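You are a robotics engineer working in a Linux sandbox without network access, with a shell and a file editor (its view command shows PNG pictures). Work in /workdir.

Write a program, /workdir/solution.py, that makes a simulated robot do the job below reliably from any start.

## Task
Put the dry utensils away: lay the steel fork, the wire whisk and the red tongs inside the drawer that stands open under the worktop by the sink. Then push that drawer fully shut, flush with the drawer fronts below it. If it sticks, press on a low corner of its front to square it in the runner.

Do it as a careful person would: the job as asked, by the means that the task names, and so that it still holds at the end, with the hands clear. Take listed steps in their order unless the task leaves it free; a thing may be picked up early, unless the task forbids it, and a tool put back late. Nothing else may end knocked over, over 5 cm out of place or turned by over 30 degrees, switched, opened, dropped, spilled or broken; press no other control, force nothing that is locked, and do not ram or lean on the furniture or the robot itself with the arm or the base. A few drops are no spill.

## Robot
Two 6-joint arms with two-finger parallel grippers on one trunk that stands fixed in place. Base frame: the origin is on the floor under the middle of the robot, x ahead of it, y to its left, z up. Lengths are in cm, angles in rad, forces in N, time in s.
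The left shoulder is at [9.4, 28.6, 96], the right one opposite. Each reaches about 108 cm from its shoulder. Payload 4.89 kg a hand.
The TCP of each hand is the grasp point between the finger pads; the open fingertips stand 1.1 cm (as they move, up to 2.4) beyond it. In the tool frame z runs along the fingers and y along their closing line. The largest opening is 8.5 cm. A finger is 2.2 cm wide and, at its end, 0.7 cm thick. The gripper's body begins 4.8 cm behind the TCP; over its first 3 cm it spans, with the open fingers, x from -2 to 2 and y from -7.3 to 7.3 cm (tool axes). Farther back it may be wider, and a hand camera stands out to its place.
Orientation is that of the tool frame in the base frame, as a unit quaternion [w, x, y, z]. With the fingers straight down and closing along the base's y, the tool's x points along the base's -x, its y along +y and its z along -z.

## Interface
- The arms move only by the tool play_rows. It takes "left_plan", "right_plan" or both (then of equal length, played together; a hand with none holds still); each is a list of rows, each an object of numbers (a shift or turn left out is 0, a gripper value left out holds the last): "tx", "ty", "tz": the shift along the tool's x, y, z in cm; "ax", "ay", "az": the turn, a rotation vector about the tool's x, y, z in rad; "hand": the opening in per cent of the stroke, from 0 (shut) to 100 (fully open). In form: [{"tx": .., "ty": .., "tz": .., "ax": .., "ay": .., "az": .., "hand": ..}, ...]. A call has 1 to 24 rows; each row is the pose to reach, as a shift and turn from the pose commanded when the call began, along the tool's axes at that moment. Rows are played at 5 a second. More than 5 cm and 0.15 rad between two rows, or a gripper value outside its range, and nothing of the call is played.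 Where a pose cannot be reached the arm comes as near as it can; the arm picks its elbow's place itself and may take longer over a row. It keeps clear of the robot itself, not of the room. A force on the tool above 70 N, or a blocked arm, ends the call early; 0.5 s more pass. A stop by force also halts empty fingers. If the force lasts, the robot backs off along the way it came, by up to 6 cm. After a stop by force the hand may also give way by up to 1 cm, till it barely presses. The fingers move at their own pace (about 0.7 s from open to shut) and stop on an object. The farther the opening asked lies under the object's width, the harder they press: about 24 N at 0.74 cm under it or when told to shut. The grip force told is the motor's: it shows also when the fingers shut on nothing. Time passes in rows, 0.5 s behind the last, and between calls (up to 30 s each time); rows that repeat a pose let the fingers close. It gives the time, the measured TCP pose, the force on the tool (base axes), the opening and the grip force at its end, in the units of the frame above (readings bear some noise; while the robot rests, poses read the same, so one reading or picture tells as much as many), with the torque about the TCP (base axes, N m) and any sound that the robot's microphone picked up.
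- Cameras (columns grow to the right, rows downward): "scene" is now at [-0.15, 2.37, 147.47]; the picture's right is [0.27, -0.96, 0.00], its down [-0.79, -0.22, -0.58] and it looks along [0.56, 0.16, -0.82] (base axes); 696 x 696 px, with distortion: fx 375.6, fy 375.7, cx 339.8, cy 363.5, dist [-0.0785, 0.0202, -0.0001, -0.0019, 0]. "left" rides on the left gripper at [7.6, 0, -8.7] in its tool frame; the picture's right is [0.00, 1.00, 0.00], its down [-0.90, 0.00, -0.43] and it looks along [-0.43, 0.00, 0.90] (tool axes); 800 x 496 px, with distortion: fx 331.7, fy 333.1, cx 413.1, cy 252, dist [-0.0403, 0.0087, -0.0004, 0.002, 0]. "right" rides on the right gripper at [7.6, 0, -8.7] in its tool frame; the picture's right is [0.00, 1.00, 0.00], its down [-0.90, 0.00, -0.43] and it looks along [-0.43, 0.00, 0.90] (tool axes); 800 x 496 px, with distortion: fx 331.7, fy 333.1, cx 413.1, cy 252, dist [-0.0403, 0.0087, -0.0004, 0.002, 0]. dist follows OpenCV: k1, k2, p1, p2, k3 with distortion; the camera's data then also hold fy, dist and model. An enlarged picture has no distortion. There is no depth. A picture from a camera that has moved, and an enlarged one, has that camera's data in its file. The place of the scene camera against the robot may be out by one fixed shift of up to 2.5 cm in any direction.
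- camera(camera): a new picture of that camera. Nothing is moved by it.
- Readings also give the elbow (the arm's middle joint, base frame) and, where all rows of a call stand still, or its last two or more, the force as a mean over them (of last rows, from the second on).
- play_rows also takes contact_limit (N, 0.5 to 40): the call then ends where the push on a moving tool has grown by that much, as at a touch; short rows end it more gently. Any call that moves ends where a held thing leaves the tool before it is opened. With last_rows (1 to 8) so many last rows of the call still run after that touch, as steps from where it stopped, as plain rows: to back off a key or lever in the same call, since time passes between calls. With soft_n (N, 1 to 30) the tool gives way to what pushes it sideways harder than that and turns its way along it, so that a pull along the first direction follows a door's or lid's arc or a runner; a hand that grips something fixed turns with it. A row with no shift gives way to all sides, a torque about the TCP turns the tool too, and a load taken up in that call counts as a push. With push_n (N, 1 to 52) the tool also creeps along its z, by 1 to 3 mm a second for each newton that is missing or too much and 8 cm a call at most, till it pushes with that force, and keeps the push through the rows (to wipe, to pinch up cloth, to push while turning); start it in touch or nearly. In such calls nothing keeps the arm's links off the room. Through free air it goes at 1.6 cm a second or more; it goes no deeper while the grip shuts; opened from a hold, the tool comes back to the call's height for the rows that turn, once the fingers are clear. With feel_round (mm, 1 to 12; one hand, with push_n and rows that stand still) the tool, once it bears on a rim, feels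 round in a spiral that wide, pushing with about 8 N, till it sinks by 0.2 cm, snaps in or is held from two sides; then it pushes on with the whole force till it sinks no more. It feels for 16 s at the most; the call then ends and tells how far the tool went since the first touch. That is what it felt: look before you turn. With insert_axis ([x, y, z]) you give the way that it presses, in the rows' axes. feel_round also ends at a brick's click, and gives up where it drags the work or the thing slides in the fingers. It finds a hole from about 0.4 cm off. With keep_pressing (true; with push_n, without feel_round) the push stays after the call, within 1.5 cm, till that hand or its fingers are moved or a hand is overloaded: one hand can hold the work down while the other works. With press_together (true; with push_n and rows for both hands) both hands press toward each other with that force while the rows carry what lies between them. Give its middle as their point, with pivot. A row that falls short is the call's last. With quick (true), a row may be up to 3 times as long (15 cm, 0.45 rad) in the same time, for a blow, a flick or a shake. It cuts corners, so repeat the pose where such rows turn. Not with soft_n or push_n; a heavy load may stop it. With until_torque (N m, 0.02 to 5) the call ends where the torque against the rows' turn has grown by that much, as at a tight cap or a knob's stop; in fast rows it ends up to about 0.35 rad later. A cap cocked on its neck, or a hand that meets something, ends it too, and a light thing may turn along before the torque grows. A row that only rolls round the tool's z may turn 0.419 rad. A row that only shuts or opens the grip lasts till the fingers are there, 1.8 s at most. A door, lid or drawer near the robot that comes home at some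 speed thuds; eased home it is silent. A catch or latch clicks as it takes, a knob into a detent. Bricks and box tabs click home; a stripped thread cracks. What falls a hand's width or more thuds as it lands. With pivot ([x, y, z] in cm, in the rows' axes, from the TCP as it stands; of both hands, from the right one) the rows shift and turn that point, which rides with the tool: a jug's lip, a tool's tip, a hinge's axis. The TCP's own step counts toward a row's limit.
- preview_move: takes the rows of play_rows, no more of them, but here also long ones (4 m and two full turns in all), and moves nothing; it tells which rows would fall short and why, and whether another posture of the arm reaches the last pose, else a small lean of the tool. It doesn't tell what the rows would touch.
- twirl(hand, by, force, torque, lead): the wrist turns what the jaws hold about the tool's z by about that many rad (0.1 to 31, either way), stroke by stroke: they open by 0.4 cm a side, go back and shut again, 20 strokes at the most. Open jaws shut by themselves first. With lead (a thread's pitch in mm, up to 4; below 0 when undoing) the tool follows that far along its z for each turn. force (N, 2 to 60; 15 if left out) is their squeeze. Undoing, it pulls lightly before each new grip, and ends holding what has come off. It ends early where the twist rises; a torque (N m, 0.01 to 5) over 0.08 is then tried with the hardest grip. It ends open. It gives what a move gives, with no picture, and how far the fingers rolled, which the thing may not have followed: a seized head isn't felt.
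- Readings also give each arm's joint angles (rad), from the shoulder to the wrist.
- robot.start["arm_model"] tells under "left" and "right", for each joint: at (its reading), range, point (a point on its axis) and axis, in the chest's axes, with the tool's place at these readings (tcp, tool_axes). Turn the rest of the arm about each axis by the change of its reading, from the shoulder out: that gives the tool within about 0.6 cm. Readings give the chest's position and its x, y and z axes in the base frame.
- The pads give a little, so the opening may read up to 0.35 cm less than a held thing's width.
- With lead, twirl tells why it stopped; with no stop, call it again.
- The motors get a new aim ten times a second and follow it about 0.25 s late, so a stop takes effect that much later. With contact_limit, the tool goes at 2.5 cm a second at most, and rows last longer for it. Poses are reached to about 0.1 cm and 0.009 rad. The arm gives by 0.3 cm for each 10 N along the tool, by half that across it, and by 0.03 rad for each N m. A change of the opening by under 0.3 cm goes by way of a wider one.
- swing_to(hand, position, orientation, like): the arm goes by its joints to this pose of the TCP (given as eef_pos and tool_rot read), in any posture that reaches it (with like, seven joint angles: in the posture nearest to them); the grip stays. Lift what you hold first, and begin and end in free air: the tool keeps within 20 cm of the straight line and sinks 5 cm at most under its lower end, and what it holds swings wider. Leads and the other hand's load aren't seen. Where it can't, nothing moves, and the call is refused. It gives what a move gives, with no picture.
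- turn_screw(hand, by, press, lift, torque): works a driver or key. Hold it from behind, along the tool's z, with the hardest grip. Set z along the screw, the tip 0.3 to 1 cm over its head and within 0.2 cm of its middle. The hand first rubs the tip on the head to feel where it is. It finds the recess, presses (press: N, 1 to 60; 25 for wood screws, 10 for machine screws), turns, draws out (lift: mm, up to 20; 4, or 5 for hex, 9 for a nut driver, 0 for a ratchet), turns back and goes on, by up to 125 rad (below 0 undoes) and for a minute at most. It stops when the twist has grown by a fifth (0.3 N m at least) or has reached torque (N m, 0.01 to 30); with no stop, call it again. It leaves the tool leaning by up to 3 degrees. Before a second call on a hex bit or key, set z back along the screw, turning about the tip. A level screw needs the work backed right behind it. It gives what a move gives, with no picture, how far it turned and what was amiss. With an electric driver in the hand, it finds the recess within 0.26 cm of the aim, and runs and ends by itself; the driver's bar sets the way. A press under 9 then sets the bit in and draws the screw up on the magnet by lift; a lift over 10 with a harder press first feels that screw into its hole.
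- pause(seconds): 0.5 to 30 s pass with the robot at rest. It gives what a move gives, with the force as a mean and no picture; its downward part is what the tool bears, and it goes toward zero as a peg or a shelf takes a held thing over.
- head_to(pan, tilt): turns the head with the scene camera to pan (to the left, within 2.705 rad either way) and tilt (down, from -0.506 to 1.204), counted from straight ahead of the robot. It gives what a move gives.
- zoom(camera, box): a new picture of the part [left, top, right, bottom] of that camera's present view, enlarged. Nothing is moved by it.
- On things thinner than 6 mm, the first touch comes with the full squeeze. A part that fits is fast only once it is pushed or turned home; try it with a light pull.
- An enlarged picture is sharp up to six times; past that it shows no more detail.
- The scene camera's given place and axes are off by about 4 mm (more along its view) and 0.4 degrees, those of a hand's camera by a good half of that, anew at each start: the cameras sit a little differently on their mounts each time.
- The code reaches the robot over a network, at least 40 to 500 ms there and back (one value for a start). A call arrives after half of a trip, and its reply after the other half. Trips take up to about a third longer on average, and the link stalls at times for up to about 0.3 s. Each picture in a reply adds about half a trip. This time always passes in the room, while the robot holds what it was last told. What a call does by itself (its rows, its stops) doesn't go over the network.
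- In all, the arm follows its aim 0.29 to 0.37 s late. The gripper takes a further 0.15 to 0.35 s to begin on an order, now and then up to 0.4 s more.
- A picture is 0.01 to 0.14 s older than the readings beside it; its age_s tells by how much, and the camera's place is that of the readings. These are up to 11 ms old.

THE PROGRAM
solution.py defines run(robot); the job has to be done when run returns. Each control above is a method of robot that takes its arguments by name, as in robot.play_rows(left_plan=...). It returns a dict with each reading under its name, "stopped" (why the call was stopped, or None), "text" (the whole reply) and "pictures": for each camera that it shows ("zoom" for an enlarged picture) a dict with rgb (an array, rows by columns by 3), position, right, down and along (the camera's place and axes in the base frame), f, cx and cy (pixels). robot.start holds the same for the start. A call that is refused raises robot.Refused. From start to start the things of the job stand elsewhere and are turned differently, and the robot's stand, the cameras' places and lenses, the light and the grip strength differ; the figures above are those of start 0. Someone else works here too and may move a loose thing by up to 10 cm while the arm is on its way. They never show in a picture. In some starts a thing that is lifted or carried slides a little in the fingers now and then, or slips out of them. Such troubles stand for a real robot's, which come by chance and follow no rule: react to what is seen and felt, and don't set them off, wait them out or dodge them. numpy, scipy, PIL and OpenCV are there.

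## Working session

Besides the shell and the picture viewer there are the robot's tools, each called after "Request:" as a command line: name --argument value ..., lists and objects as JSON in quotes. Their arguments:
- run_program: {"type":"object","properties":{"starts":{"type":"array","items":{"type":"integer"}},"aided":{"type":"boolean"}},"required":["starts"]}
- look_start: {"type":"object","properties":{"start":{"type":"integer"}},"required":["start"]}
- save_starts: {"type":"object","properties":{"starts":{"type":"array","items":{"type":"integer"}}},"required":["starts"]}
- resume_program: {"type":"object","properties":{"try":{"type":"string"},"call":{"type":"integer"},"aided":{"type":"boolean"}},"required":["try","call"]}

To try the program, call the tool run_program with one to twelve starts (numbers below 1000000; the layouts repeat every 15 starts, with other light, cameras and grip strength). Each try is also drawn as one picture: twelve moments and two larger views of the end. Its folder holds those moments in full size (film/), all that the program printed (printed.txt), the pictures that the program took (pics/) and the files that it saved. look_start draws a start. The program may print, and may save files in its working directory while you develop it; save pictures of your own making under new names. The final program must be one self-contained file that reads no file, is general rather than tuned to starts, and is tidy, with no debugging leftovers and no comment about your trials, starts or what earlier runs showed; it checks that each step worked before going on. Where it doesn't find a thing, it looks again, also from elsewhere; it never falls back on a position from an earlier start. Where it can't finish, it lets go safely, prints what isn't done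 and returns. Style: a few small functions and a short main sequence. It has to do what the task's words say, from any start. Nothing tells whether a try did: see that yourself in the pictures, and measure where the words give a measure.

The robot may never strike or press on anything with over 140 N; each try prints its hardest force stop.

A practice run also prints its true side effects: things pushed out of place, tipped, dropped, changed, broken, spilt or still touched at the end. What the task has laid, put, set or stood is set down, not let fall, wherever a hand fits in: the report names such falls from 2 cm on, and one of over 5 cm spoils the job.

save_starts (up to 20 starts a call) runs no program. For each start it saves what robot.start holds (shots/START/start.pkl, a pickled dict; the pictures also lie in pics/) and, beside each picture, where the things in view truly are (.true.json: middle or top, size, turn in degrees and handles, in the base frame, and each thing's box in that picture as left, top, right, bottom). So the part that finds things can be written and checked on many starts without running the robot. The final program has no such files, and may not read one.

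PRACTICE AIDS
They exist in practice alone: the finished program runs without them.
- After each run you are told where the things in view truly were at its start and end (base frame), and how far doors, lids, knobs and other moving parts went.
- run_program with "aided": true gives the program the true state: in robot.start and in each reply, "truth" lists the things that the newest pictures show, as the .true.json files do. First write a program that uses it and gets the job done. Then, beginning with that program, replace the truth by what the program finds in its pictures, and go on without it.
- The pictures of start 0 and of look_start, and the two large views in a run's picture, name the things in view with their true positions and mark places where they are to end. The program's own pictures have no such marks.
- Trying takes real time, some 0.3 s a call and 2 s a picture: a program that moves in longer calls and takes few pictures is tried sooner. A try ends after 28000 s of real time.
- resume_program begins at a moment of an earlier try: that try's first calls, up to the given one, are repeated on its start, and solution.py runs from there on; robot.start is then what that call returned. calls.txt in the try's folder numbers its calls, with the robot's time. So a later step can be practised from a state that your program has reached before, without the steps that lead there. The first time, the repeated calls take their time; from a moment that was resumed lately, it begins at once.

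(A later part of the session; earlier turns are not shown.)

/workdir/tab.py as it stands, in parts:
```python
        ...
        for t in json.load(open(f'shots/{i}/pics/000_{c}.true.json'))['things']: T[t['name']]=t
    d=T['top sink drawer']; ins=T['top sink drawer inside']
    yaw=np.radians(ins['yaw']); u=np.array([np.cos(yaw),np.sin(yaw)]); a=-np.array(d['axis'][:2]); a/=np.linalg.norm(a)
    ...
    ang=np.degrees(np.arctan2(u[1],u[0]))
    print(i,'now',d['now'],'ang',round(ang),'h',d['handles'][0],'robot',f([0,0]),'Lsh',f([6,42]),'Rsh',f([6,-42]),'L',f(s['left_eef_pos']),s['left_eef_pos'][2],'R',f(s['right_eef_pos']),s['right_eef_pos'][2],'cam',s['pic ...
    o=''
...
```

View /workdir/pics/a.png

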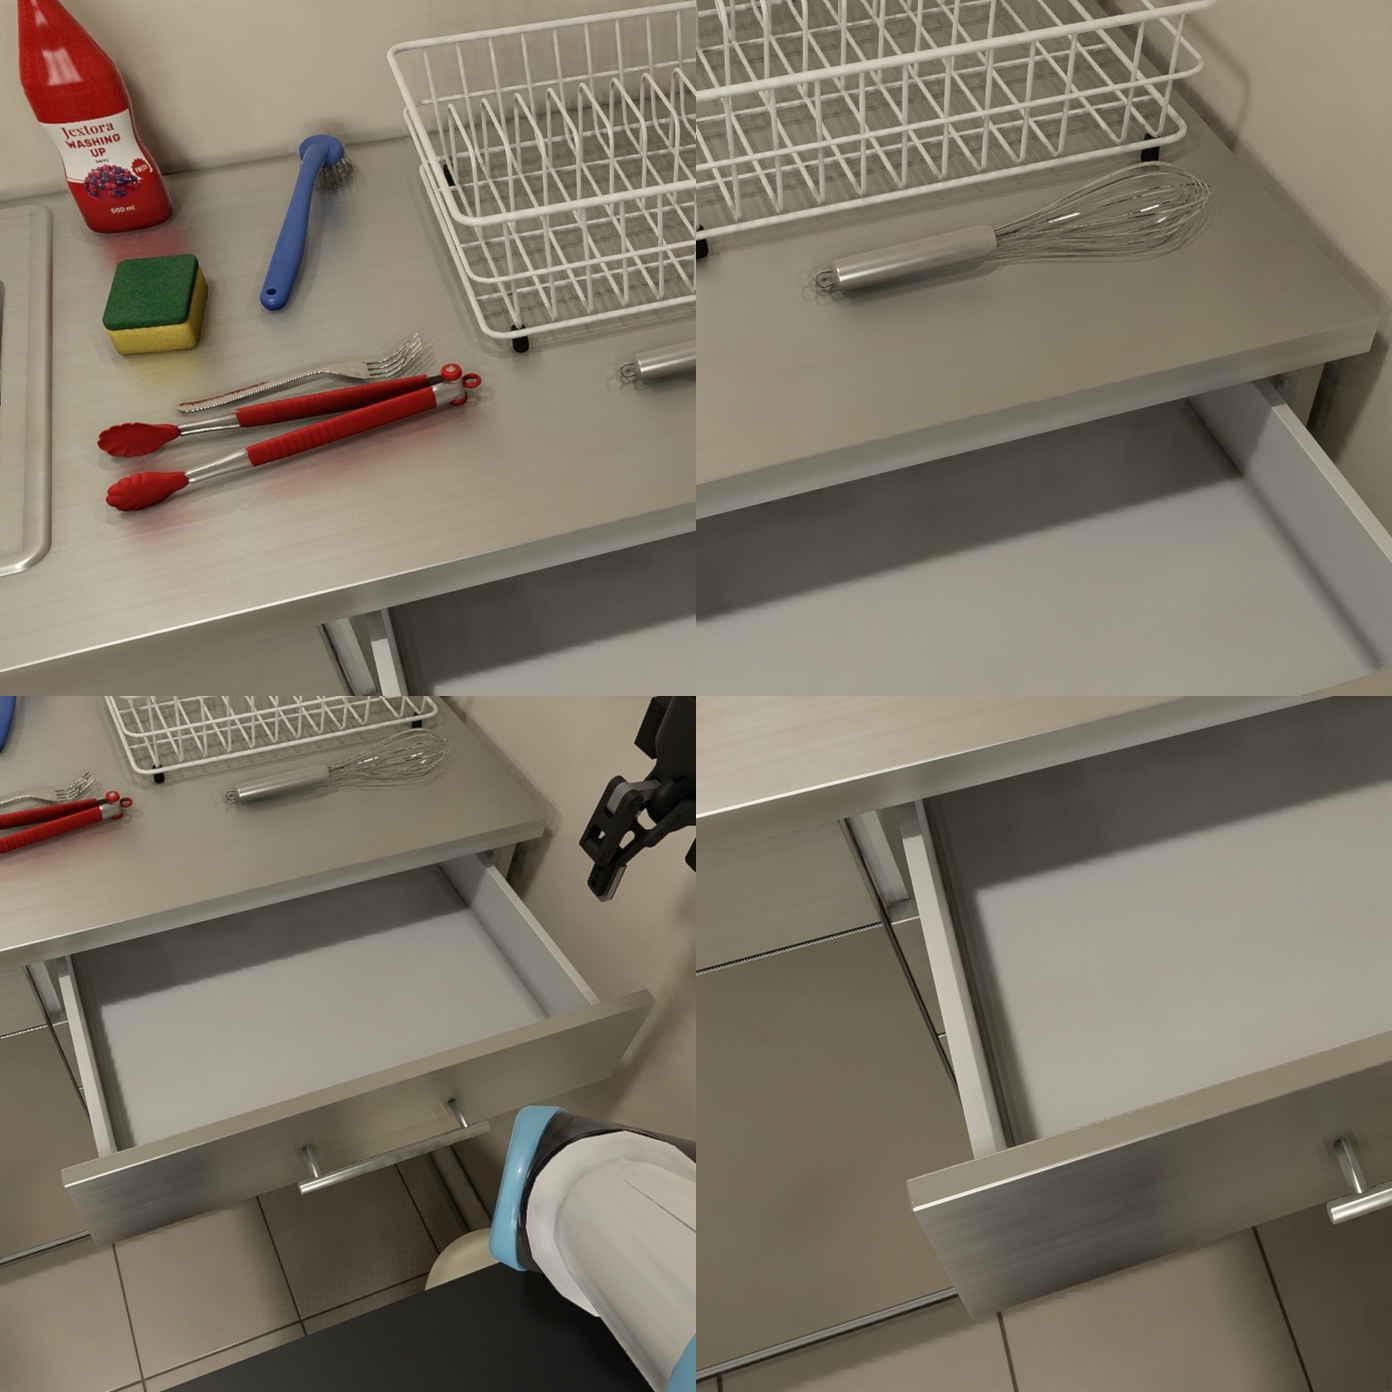

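View /workdir/runs/002_start8/film.png

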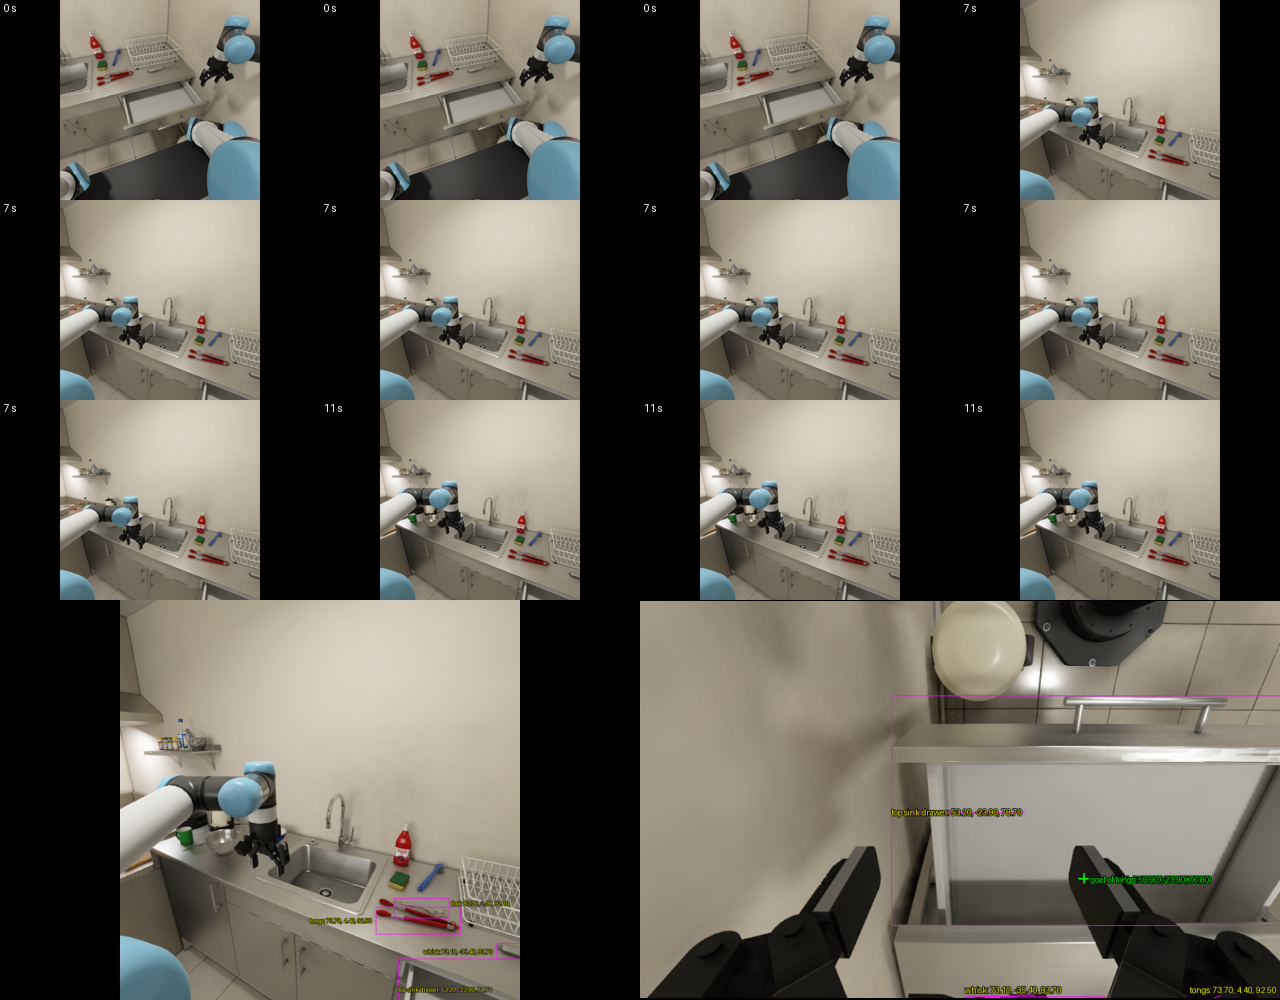

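```bash
mkdir -p /workdir/dev; cd /workdir; cat > dev/util.py <<'E'
import json,pickle,numpy as np,cv2,glob,os
def load_pic(path):
    p=json.load(open(path.replace('.png','.json')))
    for k in ['position','right','down','along','dist']:
        if k in p: p[k]=np.array(p[k],float)
    p['rgb']=cv2.imread(path)[:,:,::-1].copy()
    return p
def start(i): return pickle.load(open(f'/workdir/shots/{i}/start.pkl','rb'))
def truth(i):
    T={}
    for c in ['scene','left','right']:
        for t in json.load(open(f'/workdir/shots/{i}/pics/000_{c}.true.json'))['things']: T[t['name']]=t
    return T
def true_frame(i):
    """4x4: origin under the shut handle, x to the right, y into the cupboard"""
    T=truth(i%15); d=T['top sink drawer']; yaw=np.radians(T['top sink drawer inside']['yaw'])
    u=np.array([np.cos(yaw),np.sin(yaw),0]); v=np.array([-u[1],u[0],0])
    F=np.eye(4); F[:3,0]=u; F[:3,1]=v; F[:2,3]=np.array(d['handles'][0][:2])+v[:2]*d['now']
    return F
def project(p,P):
    P=np.asarray(P,float)-p['position']
    z=P@p['along']; zz=np.maximum(z,1e-3); x=P@p['right']/zz; y=P@p['down']/zz
    r2=x*x+y*y
    if 'dist' in p:
        k1,k2,p1,p2,k3=p['dist']; g=1+k1*r2+k2*r2*r2
        x,y=x*g+2*p1*x*y+p2*(r2+2*x*x), y*g+p1*(r2+2*y*y)+2*p2*x*y
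    return np.stack([p['cx']+p['f']*x,p['cy']+p.get('fy',p['f'])*y],-1)
def ray(p,uv):
    K=np.array([[p['f'],0,p['cx']],[0,p.get('fy',p['f']),p['cy']],[0,0,1]])
    xy=cv2.undistortPoints(np.array(uv,float).reshape(-1,1,2),K,np.array(p.get('dist',np.zeros(5)),float)).reshape(-1,2)
    return xy[:,:1]*p['right']+xy[:,1:]*p['down']+p['along']
def to_plane(p,uv,z):
    d=ray(p,uv); return p['position']+d*((z-p['position'][2])/d[:,2:])
def app(F,P): return np.asarray(P,float)@F[:3,:3].T+F[:3,3]
def top(p,F,z,ur,vr,s=0.1):
    U,V=np.meshgrid(np.arange(ur[0],ur[1],s),np.arange(vr[1],vr[0],-s))
    m=project(p,app(F,np.stack([U,V,U*0+z],-1))).astype(np.float32)
    return cv2.remap(p['rgb'],m[...,0],m[...,1],cv2.INTER_LINEAR)
def sheet(ims,n,path,rgb=True):
    h=max(m.shape[0] for m in ims); w=max(m.shape[1] for m in ims)
    ims=[m if m.ndim==3 else np.dstack([m]*3) for m in ims]
    ims=[cv2.copyMakeBorder(np.ascontiguousarray(m).astype(np.uint8),0,h-m.shape[0],0,w-m.shape[1],0) for m in ims]
    while len(ims)%n: ims.append(ims[0]*0)
    o=np.vstack([np.hstack(ims[k:k+n]) for k in range(0,len(ims),n)])
    cv2.imwrite(path,o[:,:,::-1] if rgb else o)
E
cd dev; python3 -c "
from util import *
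sheet([start(i)['pictures']['right']['rgb'] for i in [3,8,12,7,4,9]],2,'../pics/a.png')"
```

```text
(no output)
```

View /workdir/pics/a.png

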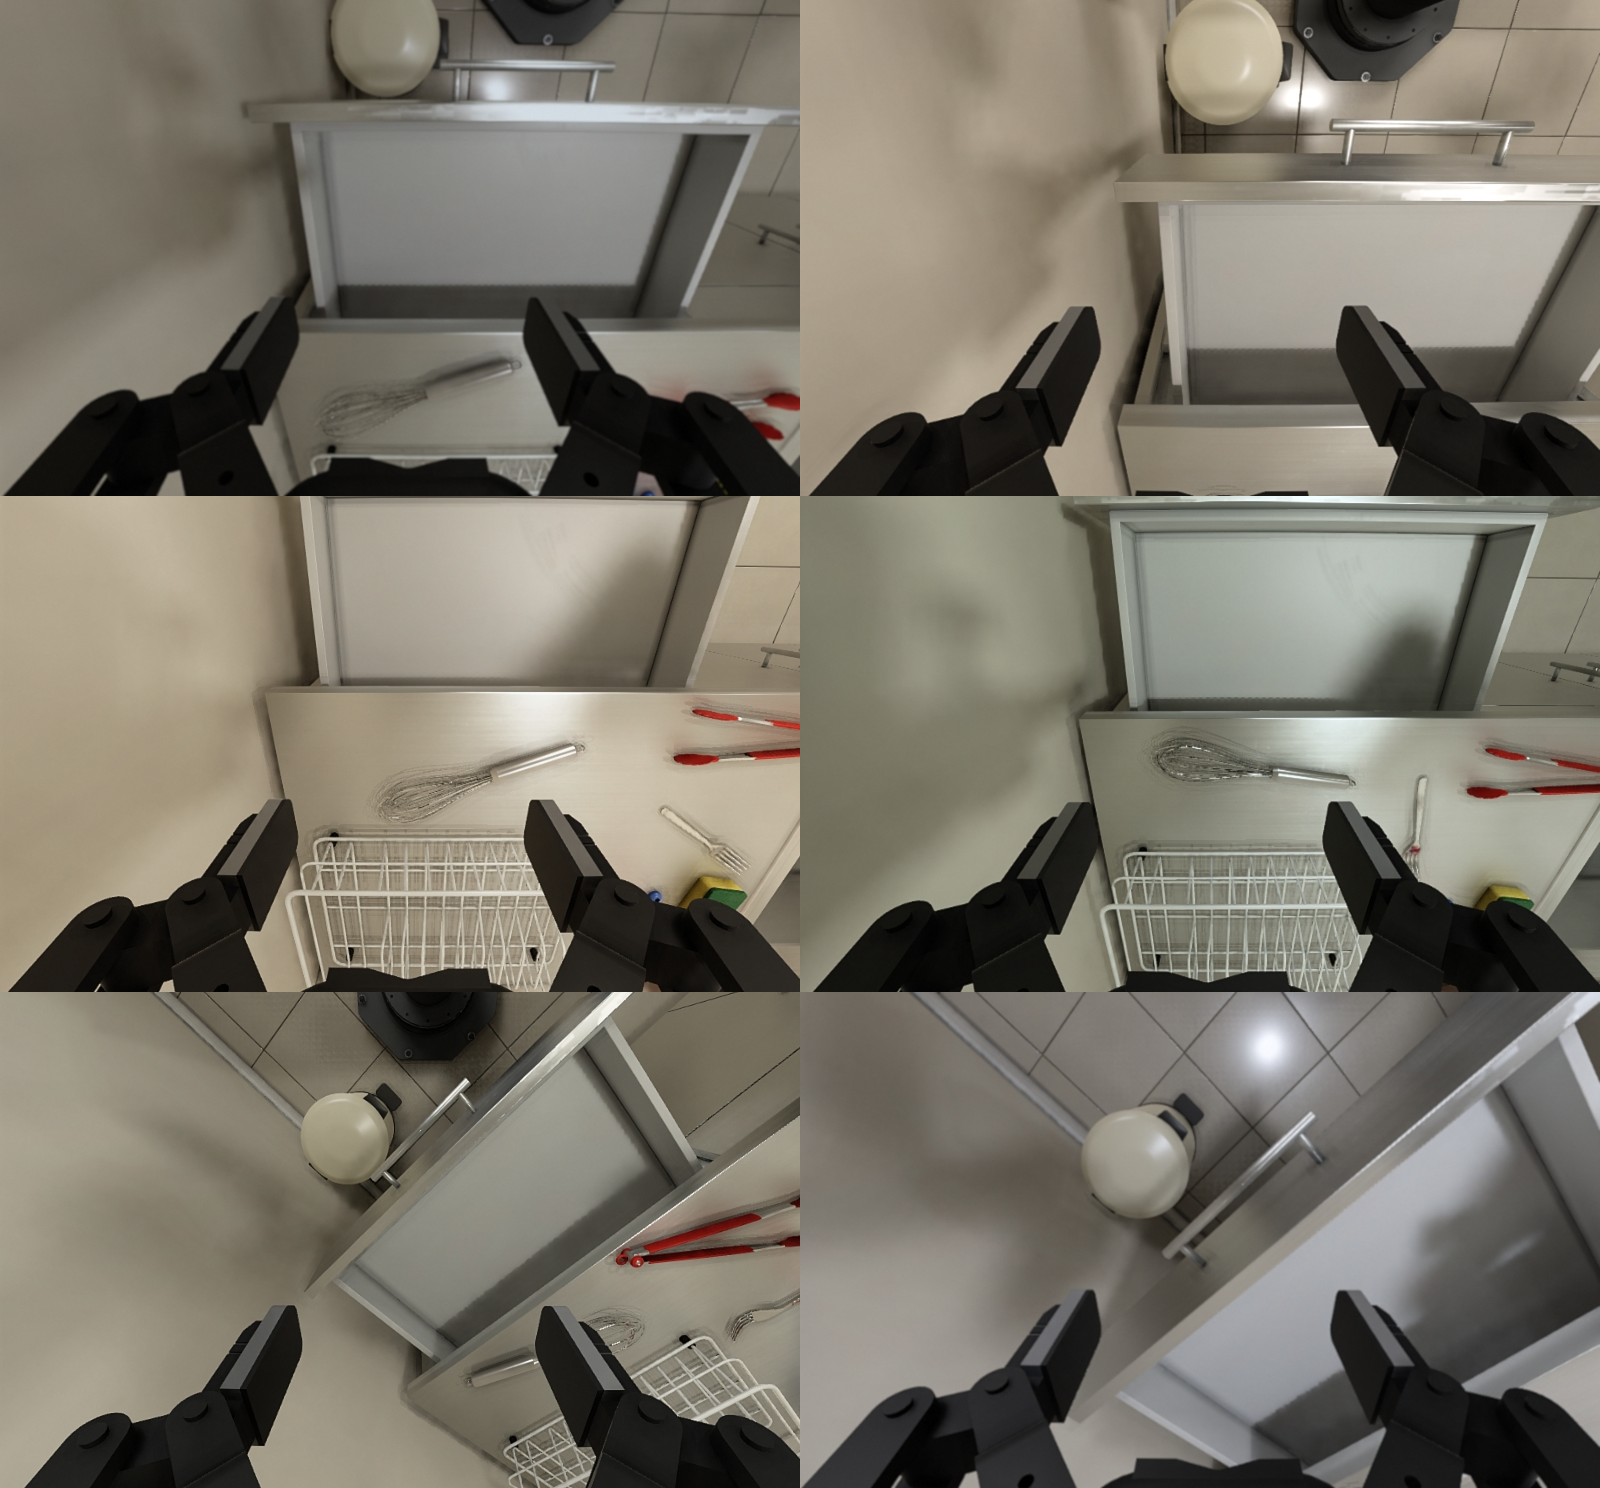

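```bash
cd /workdir/dev; cat > tri.py <<'E'
from util import *
def tri(obs):
    A=np.zeros((3,3)); b=np.zeros(3); L=[]
    for i,c,uv in obs:
        p=start(i)['pictures'][c]; Fi=np.linalg.inv(true_frame(i))
        o=app(Fi,p['position']); d=Fi[:3,:3]@ray(p,uv)[0]; d/=np.linalg.norm(d)
        M=np.eye(3)-np.outer(d,d); A+=M; b+=M@o; L.append((M,o))
    x=np.linalg.solve(A,b); return np.round(x,1),[round(np.linalg.norm(M@(x-o)),2) for M,o in L]
R='right'
print('panel top front right',tri([(3,R,(243,103)),(8,R,(314,182)),(7,R,(261,2))]))
print('panel top back right',tri([(3,R,(250,121)),(8,R,(318,201)),(4,R,(315,297))]))
print('handle right',tri([(3,R,(440,65)),(8,R,(529,126)),(4,R,(375,183)),(9,R,(367,262))]))
print('handle left',tri([(3,R,(615,67)),(8,R,(735,127)),(4,R,(468,89)),(9,R,(512,122))]))
print('worktop corner',tri([(8,R,(318,426)),(12,R,(265,196)),(7,R,(281,221)),(4,R,(405,390))]))
print('side outer right front',tri([(3,R,(290,123)),(8,R,(358,204)),(7,R,(310,17)),(4,R,(335,287))]))
print('side outer left front',tri([(3,R,(764,126)),(7,R,(748,19)),(4,R,(611,25))]))
for i,uv,z in [(8,(343,154),73.5),(7,(335,37),76.5),(7,(684,40),76.5),(12,(699,6),76.5),(12,(326,3),76.5),(8,(324,405),87),(8,(374,60),0),(3,(327,100),0)]:
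    p=start(i)['pictures'][R]; print(i,uv,np.round(app(np.linalg.inv(true_frame(i)),to_plane(p,uv,z)),1))
E
python3 tri.py
```

```text
panel top front right (array([ 31.4, -25.9,  85.1]), [np.float64(0.57), np.float64(0.84), np.float64(1.06)])
panel top back right (array([ 30.3, -24.3,  85.2]), [np.float64(0.49), np.float64(0.32), np.float64(0.39)])
handle right (array([  9.7, -30. ,  80. ]), [np.float64(0.25), np.float64(0.18), np.float64(0.43), np.float64(0.16)])
handle left (array([-10. , -30.2,  81.4]), [np.float64(0.25), np.float64(0.39), np.float64(0.52), np.float64(0.26)])
worktop corner (array([32. , -0.4, 90.1]), [np.float64(0.84), np.float64(0.41), np.float64(0.32), np.float64(1.37)])
side outer right front (array([ 26.4, -23.8,  85.1]), [np.float64(0.57), np.float64(0.19), np.float64(0.41), np.float64(0.81)])
side outer left front (array([-26.2, -23.9,  85.2]), [np.float64(0.51), np.float64(0.38), np.float64(0.88)])
8 (343, 154) [[ 30.  -26.4  73.5]]
7 (335, 37) [[ 25.7 -23.1  76.5]]
7 (684, 40) [[-24.9 -23.   76.5]]
12 (699, 6) [[-25.4 -23.3  76.5]]
12 (326, 3) [[ 25.6 -23.2  76.5]]
8 (324, 405) [[32.4  1.4 87. ]]
8 (374, 60) [[ 33.7 -42.6   0. ]]
3 (327, 100) [[ 42.4 -25.5   0. ]]
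```

```bash
cd /workdir/dev; cat > sweep.py <<'E'
from util import *
P=[]
for i in range(20):
    s=start(i)
    for c in ['left','right']:
        p=s['pictures'][c]; g=np.log(cv2.GaussianBlur(p['rgb'].astype(np.float32).mean(2),(0,0),1.0)+10)
        ok=cv2.erode((g>np.log(55)).astype(np.uint8),np.ones((9,9)))
        P.append((p,true_frame(i),cv2.Sobel(g,5,1,0)/8,cv2.Sobel(g,5,0,1)/8,ok.astype(np.float32)))
def sweep(axis,along,ar,zr,s=0.05):
    A,Z=np.meshgrid(np.arange(*ar,s),np.arange(zr[1],zr[0],-s)); tot=np.zeros(A.shape); cnt=np.zeros(A.shape)
    for p,F,gx,gy,ok in P:
        S=np.zeros(A.shape);C=np.zeros(A.shape)
        for t in along:
            mk=lambda t: np.stack([A*0+t,A,Z] if axis==0 else [A,A*0+t,Z],-1)
            m=project(p,app(F,mk(t))).astype(np.float32); d=project(p,app(F,mk(t+.1)))-m; d/=np.linalg.norm(d,axis=-1,keepdims=True)+1e-9
            r=lambda im:cv2.remap(im,m[...,0],m[...,1],1)
            w=r(ok); S+=w*np.clip(r(gx)*d[...,1]-r(gy)*d[...,0],-.04,.04); C+=w
        tot+=np.abs(S); cnt+=C
    v=tot/(cnt+30); im=cv2.applyColorMap(np.clip(v/v.max()*255,0,255).astype(np.uint8),cv2.COLORMAP_TURBO)
    im=cv2.resize(im,None,fx=1.5,fy=1.5); s/=1.5
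    for a in range(int(ar[0]),int(ar[1]),2): cv2.putText(im,str(a),(int((a-ar[0])/s),12),0,.4,(255,255,255)); im[::6,int((a-ar[0])/s)]=255
    for z in range(int(zr[0])+1,int(zr[1]),2): cv2.putText(im,str(z),(0,int((zr[1]-z)/s)),0,.4,(255,255,255)); im[int((zr[1]-z)/s),::6]=255
    return im
ims=[sweep(0,[-24,-20,-16,-12,12,16,20,24],(-32,-18),(70,94)),sweep(0,np.arange(-24,25,6),(-6,8),(70,94)),sweep(1,np.arange(-21,-2,3),(20,34),(70,94)),sweep(1,np.arange(-21,-2,3),(-34,-20),(70,94))]
sheet(ims,4,'../pics/a.png',rgb=False)
E
time python3 sweep.py
```

```text
real	0m14.718s
user	0m15.017s
sys	0m1.223s
```

View /workdir/pics/a.png

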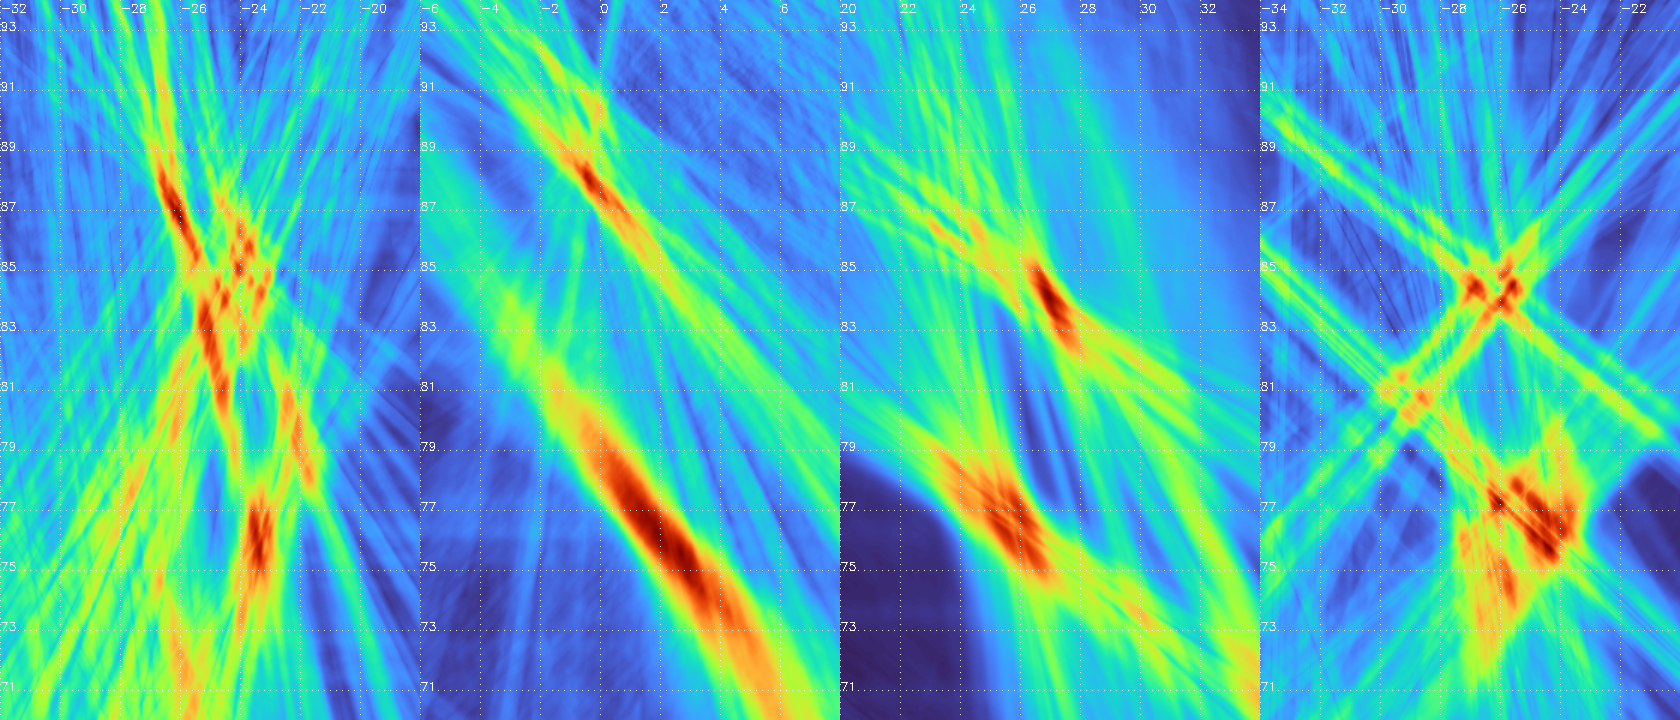

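```bash
cd /workdir/dev; cat > lib.py <<'E'
import numpy as np, cv2, json
from scipy.spatial.transform import Rotation as Rot
DOWN=np.diag([-1.,1,-1])
def unit(v): return v/np.maximum(np.linalg.norm(v,axis=-1,keepdims=True),1e-9)
def wrap(a): return (a+np.pi)%(2*np.pi)-np.pi
def rz(a): return Rot.from_rotvec(np.multiply.outer(a,[0,0,1.])).as_matrix()
def axes(pose):
    pose=np.asarray(pose,float); p=pose.reshape(-1,6)
    R=Rot.from_rotvec(p[:,3:6]*[1,1,0]).as_matrix()@rz(p[:,5])@DOWN
    return R.reshape(pose.shape[:-1]+(3,3))
def pose_of(p,R):
    z=R[:,2]; c=np.cross([0,0,-1.],z); lean=unit(c)*np.arccos(np.clip(-z[2],-1,1))
    M=Rot.from_rotvec(-lean).as_matrix()@R@DOWN
    return np.array([*p,lean[0],lean[1],np.arctan2(M[1,0],M[0,0])])
UP,FORE,SIDE,W5,TOOL=42.5,39.2,13.3,10.,24.2
def ik(base,sgn,pose):
    """sgn=+1 when the wrist offset is to the left of the arm's plane (right arm)"""
    pose=np.asarray(pose,float); R=axes(pose); z=R[...,2]; W=pose[...,:3]-TOOL*z
    d=W-base; r=np.hypot(d[...,0],d[...,1])
    phi=np.arctan2(d[...,1],d[...,0])-sgn*np.arcsin(np.clip(SIDE/r,-1,1))
    out=np.stack([np.cos(phi),np.sin(phi),0*phi],-1); left=np.stack([-np.sin(phi),np.cos(phi),0*phi],-1)
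    c=np.cross(left,z); s5=np.linalg.norm(c,axis=-1); a5=-unit(c)
    W1=W-W5*a5-sgn*SIDE*left
    a=((W1-base)*out).sum(-1); b=W1[...,2]-base[2]; D=np.hypot(a,b)
    el=np.arctan2(b,a)+np.arccos(np.clip((D*D+UP*UP-FORE*FORE)/(2*D*UP),-1,1))
    E=base+UP*(np.cos(el)[...,None]*out+np.sin(el)[...,None]*[0,0,1.])
    tw=np.arctan2(-(a5*R[...,1]).sum(-1),-(a5*R[...,0]).sum(-1))
    return dict(phi=phi,E=E,W1=W1,W=W,D=D,tw=tw,s5=s5,n=sgn*left,a5=a5,el=el,r=r)
class Arm:
    def __init__(s,robot,side,F):
        s.robot,s.side,s.F=robot,side,F; s.Fi=np.linalg.inv(F); s.sgn=1 if side=='right' else -1
        s.r=robot.start
        m=robot.start.get('arm_model'); b=np.array([6,-42.*s.sgn,96])
        s.base=s.Fi[:3,:3]@b+s.Fi[:3,3]
    def R(s):
        w,x,y,z=s.r[s.side+'_tool_rot']; return s.Fi[:3,:3]@Rot.from_quat([x,y,z,w]).as_matrix()
    def pose(s):
        return s.unwrap(pose_of(s.Fi[:3,:3]@s.r[s.side+'_eef_pos']+s.Fi[:3,3],s.R()))
    def unwrap(s,p):
        p=np.array(p,float); k=ik(s.base,s.sgn,p); h=-np.arctan2(s.F[1,0],s.F[0,0]); c=h+wrap(k['phi']-h)+k['tw']; p[5]=c+wrap(p[5]-c); return p
    def force(s): return s.Fi[:3,:3]@np.array(s.r.get(s.side+'_mean force',s.r[s.side+'_force']))
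    def width(s): return s.r[s.side+'_grip_width']
    def play(s,poses,hand=None,**kw):
        p0=s.pose(); R0=s.R(); rows=[]
        for p in poses:
            t=R0.T@(p[:3]-p0[:3]); a=Rot.from_matrix(R0.T@axes(p)).as_rotvec()
            row=dict(zip(['tx','ty','tz','ax','ay','az'],map(float,[*t,*a])))
            if hand is not None: row['hand']=hand
            rows.append(row)
        s.r=s.robot.play_rows(**{s.side+'_plan':rows},**kw); return s.r['stopped']
    def go(s,goal,step=4.,turn=.12,**kw):
        goal=s.unwrap(goal)
        for _ in range(6):
            p=s.pose(); n=int(np.ceil(max(np.linalg.norm(goal[:3]-p[:3])/step,np.linalg.norm(goal[3:]-p[3:])/turn,1)))
            st=s.play(np.linspace(p,goal,n+1)[1:25],**kw)
            if st: print('STOP',st); return st
            if n<=24: break
        e=s.pose()-goal
        if np.abs(e[:3]).max()>.4: print('short',e.round(2),s.r['text'][-300:])
    def grip(s,w):
        s.r=s.robot.play_rows(**{s.side+'_plan':[{'hand':float(w/8.5*100)}]})
    def say(s,t=''):
        extra=[l for l in s.r['text'].split('\n') if not l.startswith(('left_','right_','chest','head','clock')) and 'joints allow' not in l]
        print(t,s.side,'t',s.r['clock'],'pose',s.pose().round(2),'F',s.force().round(1),'Tq',np.round(s.Fi[:3,:3]@s.r[s.side+'_torque'],2),'w',s.width(),'gf',s.r[s.side+'_gripper_force'],extra)
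def frame_truth(robot):
    T={t['name']:t for t in (robot.start['truth'] if isinstance(robot.start['truth'],list) else robot.start['truth']['things'])}
    d=T['top sink drawer']; yaw=np.radians(T['top sink drawer inside']['yaw'])
    F=np.eye(4); F[:3,:3]=rz(yaw); F[:2,3]=np.array(d['handles'][0][:2])+F[:2,1]*d['now']
    return F,T
E
python3 -c "
from lib import *; from util import *
for i in [0,3,14]:
  s=start(i)
  for side,sg in [('left',-1),('right',1)]:
    w,x,y,z=s[side+'_tool_rot']; p=pose_of(s[side+'_eef_pos'],Rot.from_quat([x,y,z,w]).as_matrix())
    k=ik(np.array([6,-42.*sg,96]),sg,p); print(side,p.round(2),{a:np.round(b,2).tolist() for a,b in k.items() if a in ['phi','E','W1','tw','el','a5']},s[side+'_elbow'],s[side+'_joint angles'])
"
```

```text
left [ 64.96  43.34 106.77   0.     0.     0.  ] {'phi': 0.25, 'E': [14.54, 44.18, 137.58], 'W1': [51.98, 53.75, 130.97], 'tw': -0.25, 'a5': [0.97, 0.25, 0.0], 'el': 1.36} [14.88, 43.49, 137.57] [-0.251, 0.209, 0.0, 1.531, 1.74, 1.571, -0.251]
right [ 54.04 -14.85 104.96   0.     0.     0.  ] {'phi': 0.27, 'E': [11.2, -40.55, 138.16], 'W1': [47.97, -30.34, 129.16], 'tw': -0.27, 'a5': [0.96, 0.27, 0.0], 'el': 1.44} [11.1, -39.75, 138.36] [0.269, 0.127, 0.0, 1.676, 1.803, 1.571, 0.269]
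left [ 42.86  50.58 117.65   0.     0.     0.  ] {'phi': 0.59, 'E': [-5.13, 34.58, 136.34], 'W1': [27.16, 56.1, 141.85], 'tw': -0.59, 'a5': [0.83, 0.55, 0.0], 'el': 1.89} [-4.67, 34.01, 136.36] [-0.59, -0.321, 0.0, 1.751, 1.429, 1.571, -0.59]
right [ 44.22 -42.   114.72   0.     0.     0.  ] {'phi': -0.36, 'E': [-6.46, -37.38, 136.37], 'W1': [30.22, -50.99, 138.92], 'tw': 0.36, 'a5': [0.94, -0.35, -0.0], 'el': 1.89} [-6.02, -36.39, 136.63] [-0.358, -0.318, 0.0, 1.824, 1.506, 1.571, -0.358]
left [ 51.91  21.11 119.42   0.     0.     0.  ] {'phi': -0.16, 'E': [5.79, 42.03, 138.5], 'W1': [44.16, 35.83, 143.62], 'tw': 0.16, 'a5': [0.99, -0.16, -0.0], 'el': 1.58} [5.91, 41.12, 138.58] [0.159, -0.005, 0.0, 1.445, 1.44, 1.571, 0.159]
right [ 51.52 -22.08 120.97   0.     0.     0.  ] {'phi': 0.14, 'E': [5.26, -42.11, 138.49], 'W1': [43.5, -36.66, 145.17], 'tw': -0.14, 'a5': [0.99, 0.14, 0.0], 'el': 1.59} [5.08, -41.29, 138.56] [0.14, -0.019, 0.0, 1.419, 1.4, 1.571, 0.14]
```

```bash
cd /workdir; cat > solution.py <<'E'
import sys; sys.path.insert(0,'/workdir/dev')
from lib import *
def run(robot):
    print(robot.start['truth'])
    F,T=frame_truth(robot); a=Arm(robot,'right',F); a.say()
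    h=np.pi/2
    a.grip(0)
    a.go([0,-10,112,0,0,h]); a.say('above'); robot.camera(camera='right')
    a.go([0,-12,84,0,0,h]); a.go([0,-12,76,0,0,h],step=1,contact_limit=4); a.say('floor')
    a.go([0,-12,100,0,0,h]); a.go([-13,-28,96,.4,0,h]); a.go([-13,-30,81,.4,0,h]); a.say('front')
    a.go([-13,-22,81,.4,0,h],step=1,contact_limit=2); a.say('touch')
    for v in np.arange(-22,6,3.):
        st=a.go([-13,v,81,min(.8,.4+(v+22)*.03),0,h],step=1,contact_limit=25); a.say('push')
        r=robot.camera(camera='scene'); print([t.get('now') for t in r['truth'] if 'now' in t])
        if st: break
    a.r=robot.pause(seconds=1); a.say('rest')
    robot.camera(camera='right'); robot.zoom(camera='scene',box=[190,230,500,480])
E
```

```text
(no output)
```

Request:
run_program --starts '[3]' --aided true

```text
start 3: the program ran to its end; ended at 41 s after 32 calls; force stops 0; side effects: sink u3 drawer4 is still touched; picture: runs/003_start3/film.png
truly, at the start (base frame, cm): fork middle [86.5, -4.9, 92.1], turned 70.0 degrees; top sink drawer inside top [64.9, -28.9, 76.8], turned -90.0 degrees; whisk middle [72.7, -41.7, 93.7], turned -71.0 degrees; tongs middle [76.2, -1.0, 92.5], turned 90.0 degrees; top sink drawer middle [58.3, -28.9, 78.7], slid to 30.0 (shut 0.0, open 47.5)
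truly, at the end (base frame, cm): fork middle [86.5, -4.9, 92.1], turned 70.0 degrees; tongs middle [76.2, -1.0, 92.5], turned 90.0 degrees; top sink drawer middle [88.3, -28.9, 78.7], slid to -0.0 (shut 0.0, open 47.5); second sink drawer middle [88.3, -28.9, 64.1], slid to 0.0 (shut 0.0, open 47.5); third sink drawer middle [88.3, -28.9, 49.6], slid to 0.0 (shut 0.0, open 47.5); dish rack middle [100.0, -37.0, 97.3], turned -90.0 degrees; sponge middle [100.0, 8.0, 92.6]
truly, parts that move: top sink drawer slides from 0 (shut) to 475 (open) mm: 300 at the start, -0 to 300 on the way, -0 at the end; second sink drawer slides from 0 (shut) to 475 (open) mm: 0 at the start, 0 to 0 on the way, 0 at the end; third sink drawer slides from 0 (shut) to 475 (open) mm: 0 at the start, 0 to 0 on the way, 0 at the end
01] w 0.03 gf 18.7 ["stopped in row 3 (right hand): the force on the tool changed by as much as was asked; the commanded pose now lies on the row's line, as far along as the tool got"]
push right t 19.8 pose [-12.98 -22.15  81.07   0.39   0.     1.58] F [-1.4 -3.5  0.1] Tq [-0.09  0.    0.01] w 0.03 gf 25.0 []
[24.01]
push right t 22.0 pose [-12.88 -19.    80.98   0.5   -0.     1.57] F [-0.8 -3.6  0.4] Tq [-0.04  0.01  0.  ] w 0.03 gf 24.9 []
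[20.71]
push right t 24.1 pose [-1.297e+01 -1.611e+01  8.108e+01  5.800e-01 -1.000e-02  1.570e+00] F [ 1.6 -3.2 -0.8] Tq [-0.03 -0.03 -0.09] w 0.03 gf 24.9 []
[17.67]
push right t 26.3 pose [-1.304e+01 -1.286e+01  8.100e+01  6.700e-01  1.000e-02  1.570e+00] F [ 1.6 -4.2 -0.2] Tq [-0.07  0.   -0.03] w 0.03 gf 25.0 []
[14.33, 0.0]
push right t 28.4 pose [-13.03  -9.99  81.04   0.76  -0.     1.57] F [-0.2 -3.3  0.2] Tq [-0.07  0.   -0.01] w 0.03 gf 24.9 []
[11.34, 0.0]
push right t 30.5 pose [-13.19  -7.01  81.05   0.81   0.     1.57] F [ 1.1 -4.3  0.3] Tq [-0.04 -0.03  0.01] w 0.03 gf 24.7 []
[8.32, 0.0]
push right t 32.7 pose [-1.281e+01 -4.040e+00  8.093e+01  8.000e-01  1.000e-02  1.570e+00] F [-1.8 -3.3  2.1] Tq [ 0.01 -0.02  0.01] w 0.03 gf 25.0 []
[5.37, 0.0, 0.0]
push right t 34.8 pose [-1.290e+01 -9.900e-01  8.093e+01  7.900e-01 -1.000e-02  1.570e+00] F [ 0.9 -4.4  0.5] Tq [-0.06  0.    0.01] w 0.03 gf 25.1 []
[2.32, 0.0, 0.0]
short [-0.09 -0.66  0.   -0.01  0.    0.01]  [0.283, 0.712, 0.0, 2.1, 3.583, 1.77, 0.192]
right_elbow: [32.46, -33.42, 127.96]
right joints allow a turn about the tool's z of: [2.793, -3.142]
chest position: [-0.04, 0.01, 95.99]
chest axes: [[1.0, 0.0, 0.0004], [0.0, 1.0, 0.0], [-0.0004, 0.0, 1.0]]
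head pan, tilt: [-0.417, 0.915]
heard: click
push right t 37.0 pose [-13.09   1.34  81.     0.79   0.     1.58] F [ -1.2 -21.1   0.4] Tq [-0.24  0.02 -0.01] w 0.03 gf 25.1 ['heard: click']
[-0.0, 0.0, 0.0]
STOP stopped in row 2 (right hand): the force on the tool changed by as much as was asked; the commanded pose now lies on the row's line, as far along as the tool got
push right t 38.5 pose [-13.08   1.33  81.01   0.79   0.     1.58] F [-1.2 -3.5  0.4] Tq [-0.06  0.    0.03] w 0.03 gf 24.9 ["stopped in row 2 (right hand): the force on the tool changed by as much as was asked; the commanded pose now lies on the row's line, as far along as the tool got"]
[-0.0, 0.0, 0.0]
rest right t 40.3 pose [-13.07   1.32  81.01   0.8    0.     1.57] F [-0.7 -3.1 -0.2] Tq [-0.07  0.    0.02] w 0.03 gf 24.8 []
```

```bash
cd /workdir; head -c 2500 runs/003_start3/printed.txt | tail -c 1500; sed -i 's/^DOWN=/np.set_printoptions(suppress=True,linewidth=200)\nDOWN=/' dev/lib.py; sed -i "s/,s.r\['text'\]\[-300:\])/)/; s/print('STOP',st)/print('STOP',st[:75])/; s/'head','clock'))/'head','clock','stopped'))/" dev/lib.py
cat > solution.py <<'E'
import sys; sys.path.insert(0,'/workdir/dev')
from lib import *
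def now(robot):
    r=robot.camera(camera='scene'); return [t.get('now') for t in r['truth'] if t['name']=='top sink drawer']
def run(robot):
    F,T=frame_truth(robot); a=Arm(robot,'right',F)
    h=np.pi/2
    a.grip(0)
    a.go([-13,-28,100,.3,0,h]); a.go([-13,-29.5,82,.3,0,h])
    for v in [-10,5]:
        st=a.go([-13,v,81,.8,0,h],step=1,contact_limit=20); a.say('push')
        if st: break
    print(now(robot))
E
```

```text
 19.3 []
STOP stopped in row 6 (right hand): the force on the tool changed by as much as was asked; the commanded pose now lies on the row's line, as far along as the tool got
floor right t 9.2 pose [ -0.22 -11.88  79.15   0.     0.     1.57] F [-0.5 -0.1  1.4] Tq [-0.   -0.05 -0.01] w 0.03 gf 25.2 ["stopped in row 6 (right hand): the force on the tool changed by as much as was asked; the commanded pose now lies on the row's line, as far along as the tool got"]
front right t 14.8 pose [-13.19 -29.82  80.85   0.4    0.     1.57] F [0.3 0.1 0.9] Tq [-0.05  0.02  0.  ] w 0.03 gf 19.3 []
STOP stopped in row 3 (right hand): the force on the tool changed by as much as was asked; the commanded pose now lies on the row's line, as far along as the tool got
touch right t 16.6 pose [-13.13 -28.08  80.94   0.39   0.     1.57] F [ 0.   1.  -0.2] Tq [-0.01 -0.02  0.01] w 0.03 gf 18.7 ["stopped in row 3 (right hand): the force on the tool changed by as much as was asked; the commanded pose now lies on the row's line, as far along as the tool got"]
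push right t 19.8 pose [-12.98 -22.15  81.07   0.39   0.     1.58] F [-1.4 -3.5  0.1] Tq [-0.09  0.    0.01] w 0.03 gf 25.0 []
[24.01]
push right t 22.0 pose [-12.88 -19.    80.98   0.5   -0.     1.57] F [-0.8 -3.6  0.4] Tq [-0.04  0.01  0.  ] w 0.03 gf 24.9 []
[20.71]
push right t 24.1 pose [-1.297e+01 -1.611e+01  8.108e+01  5.800e-01 -1.000e-02  1.570e+00] F [ 1.6 -3.2 -0.8] Tq [-0.03 -0.03 -0.09] w 0.03 gf 24.9 []
[17.67]
push right t 26.3 pose
```

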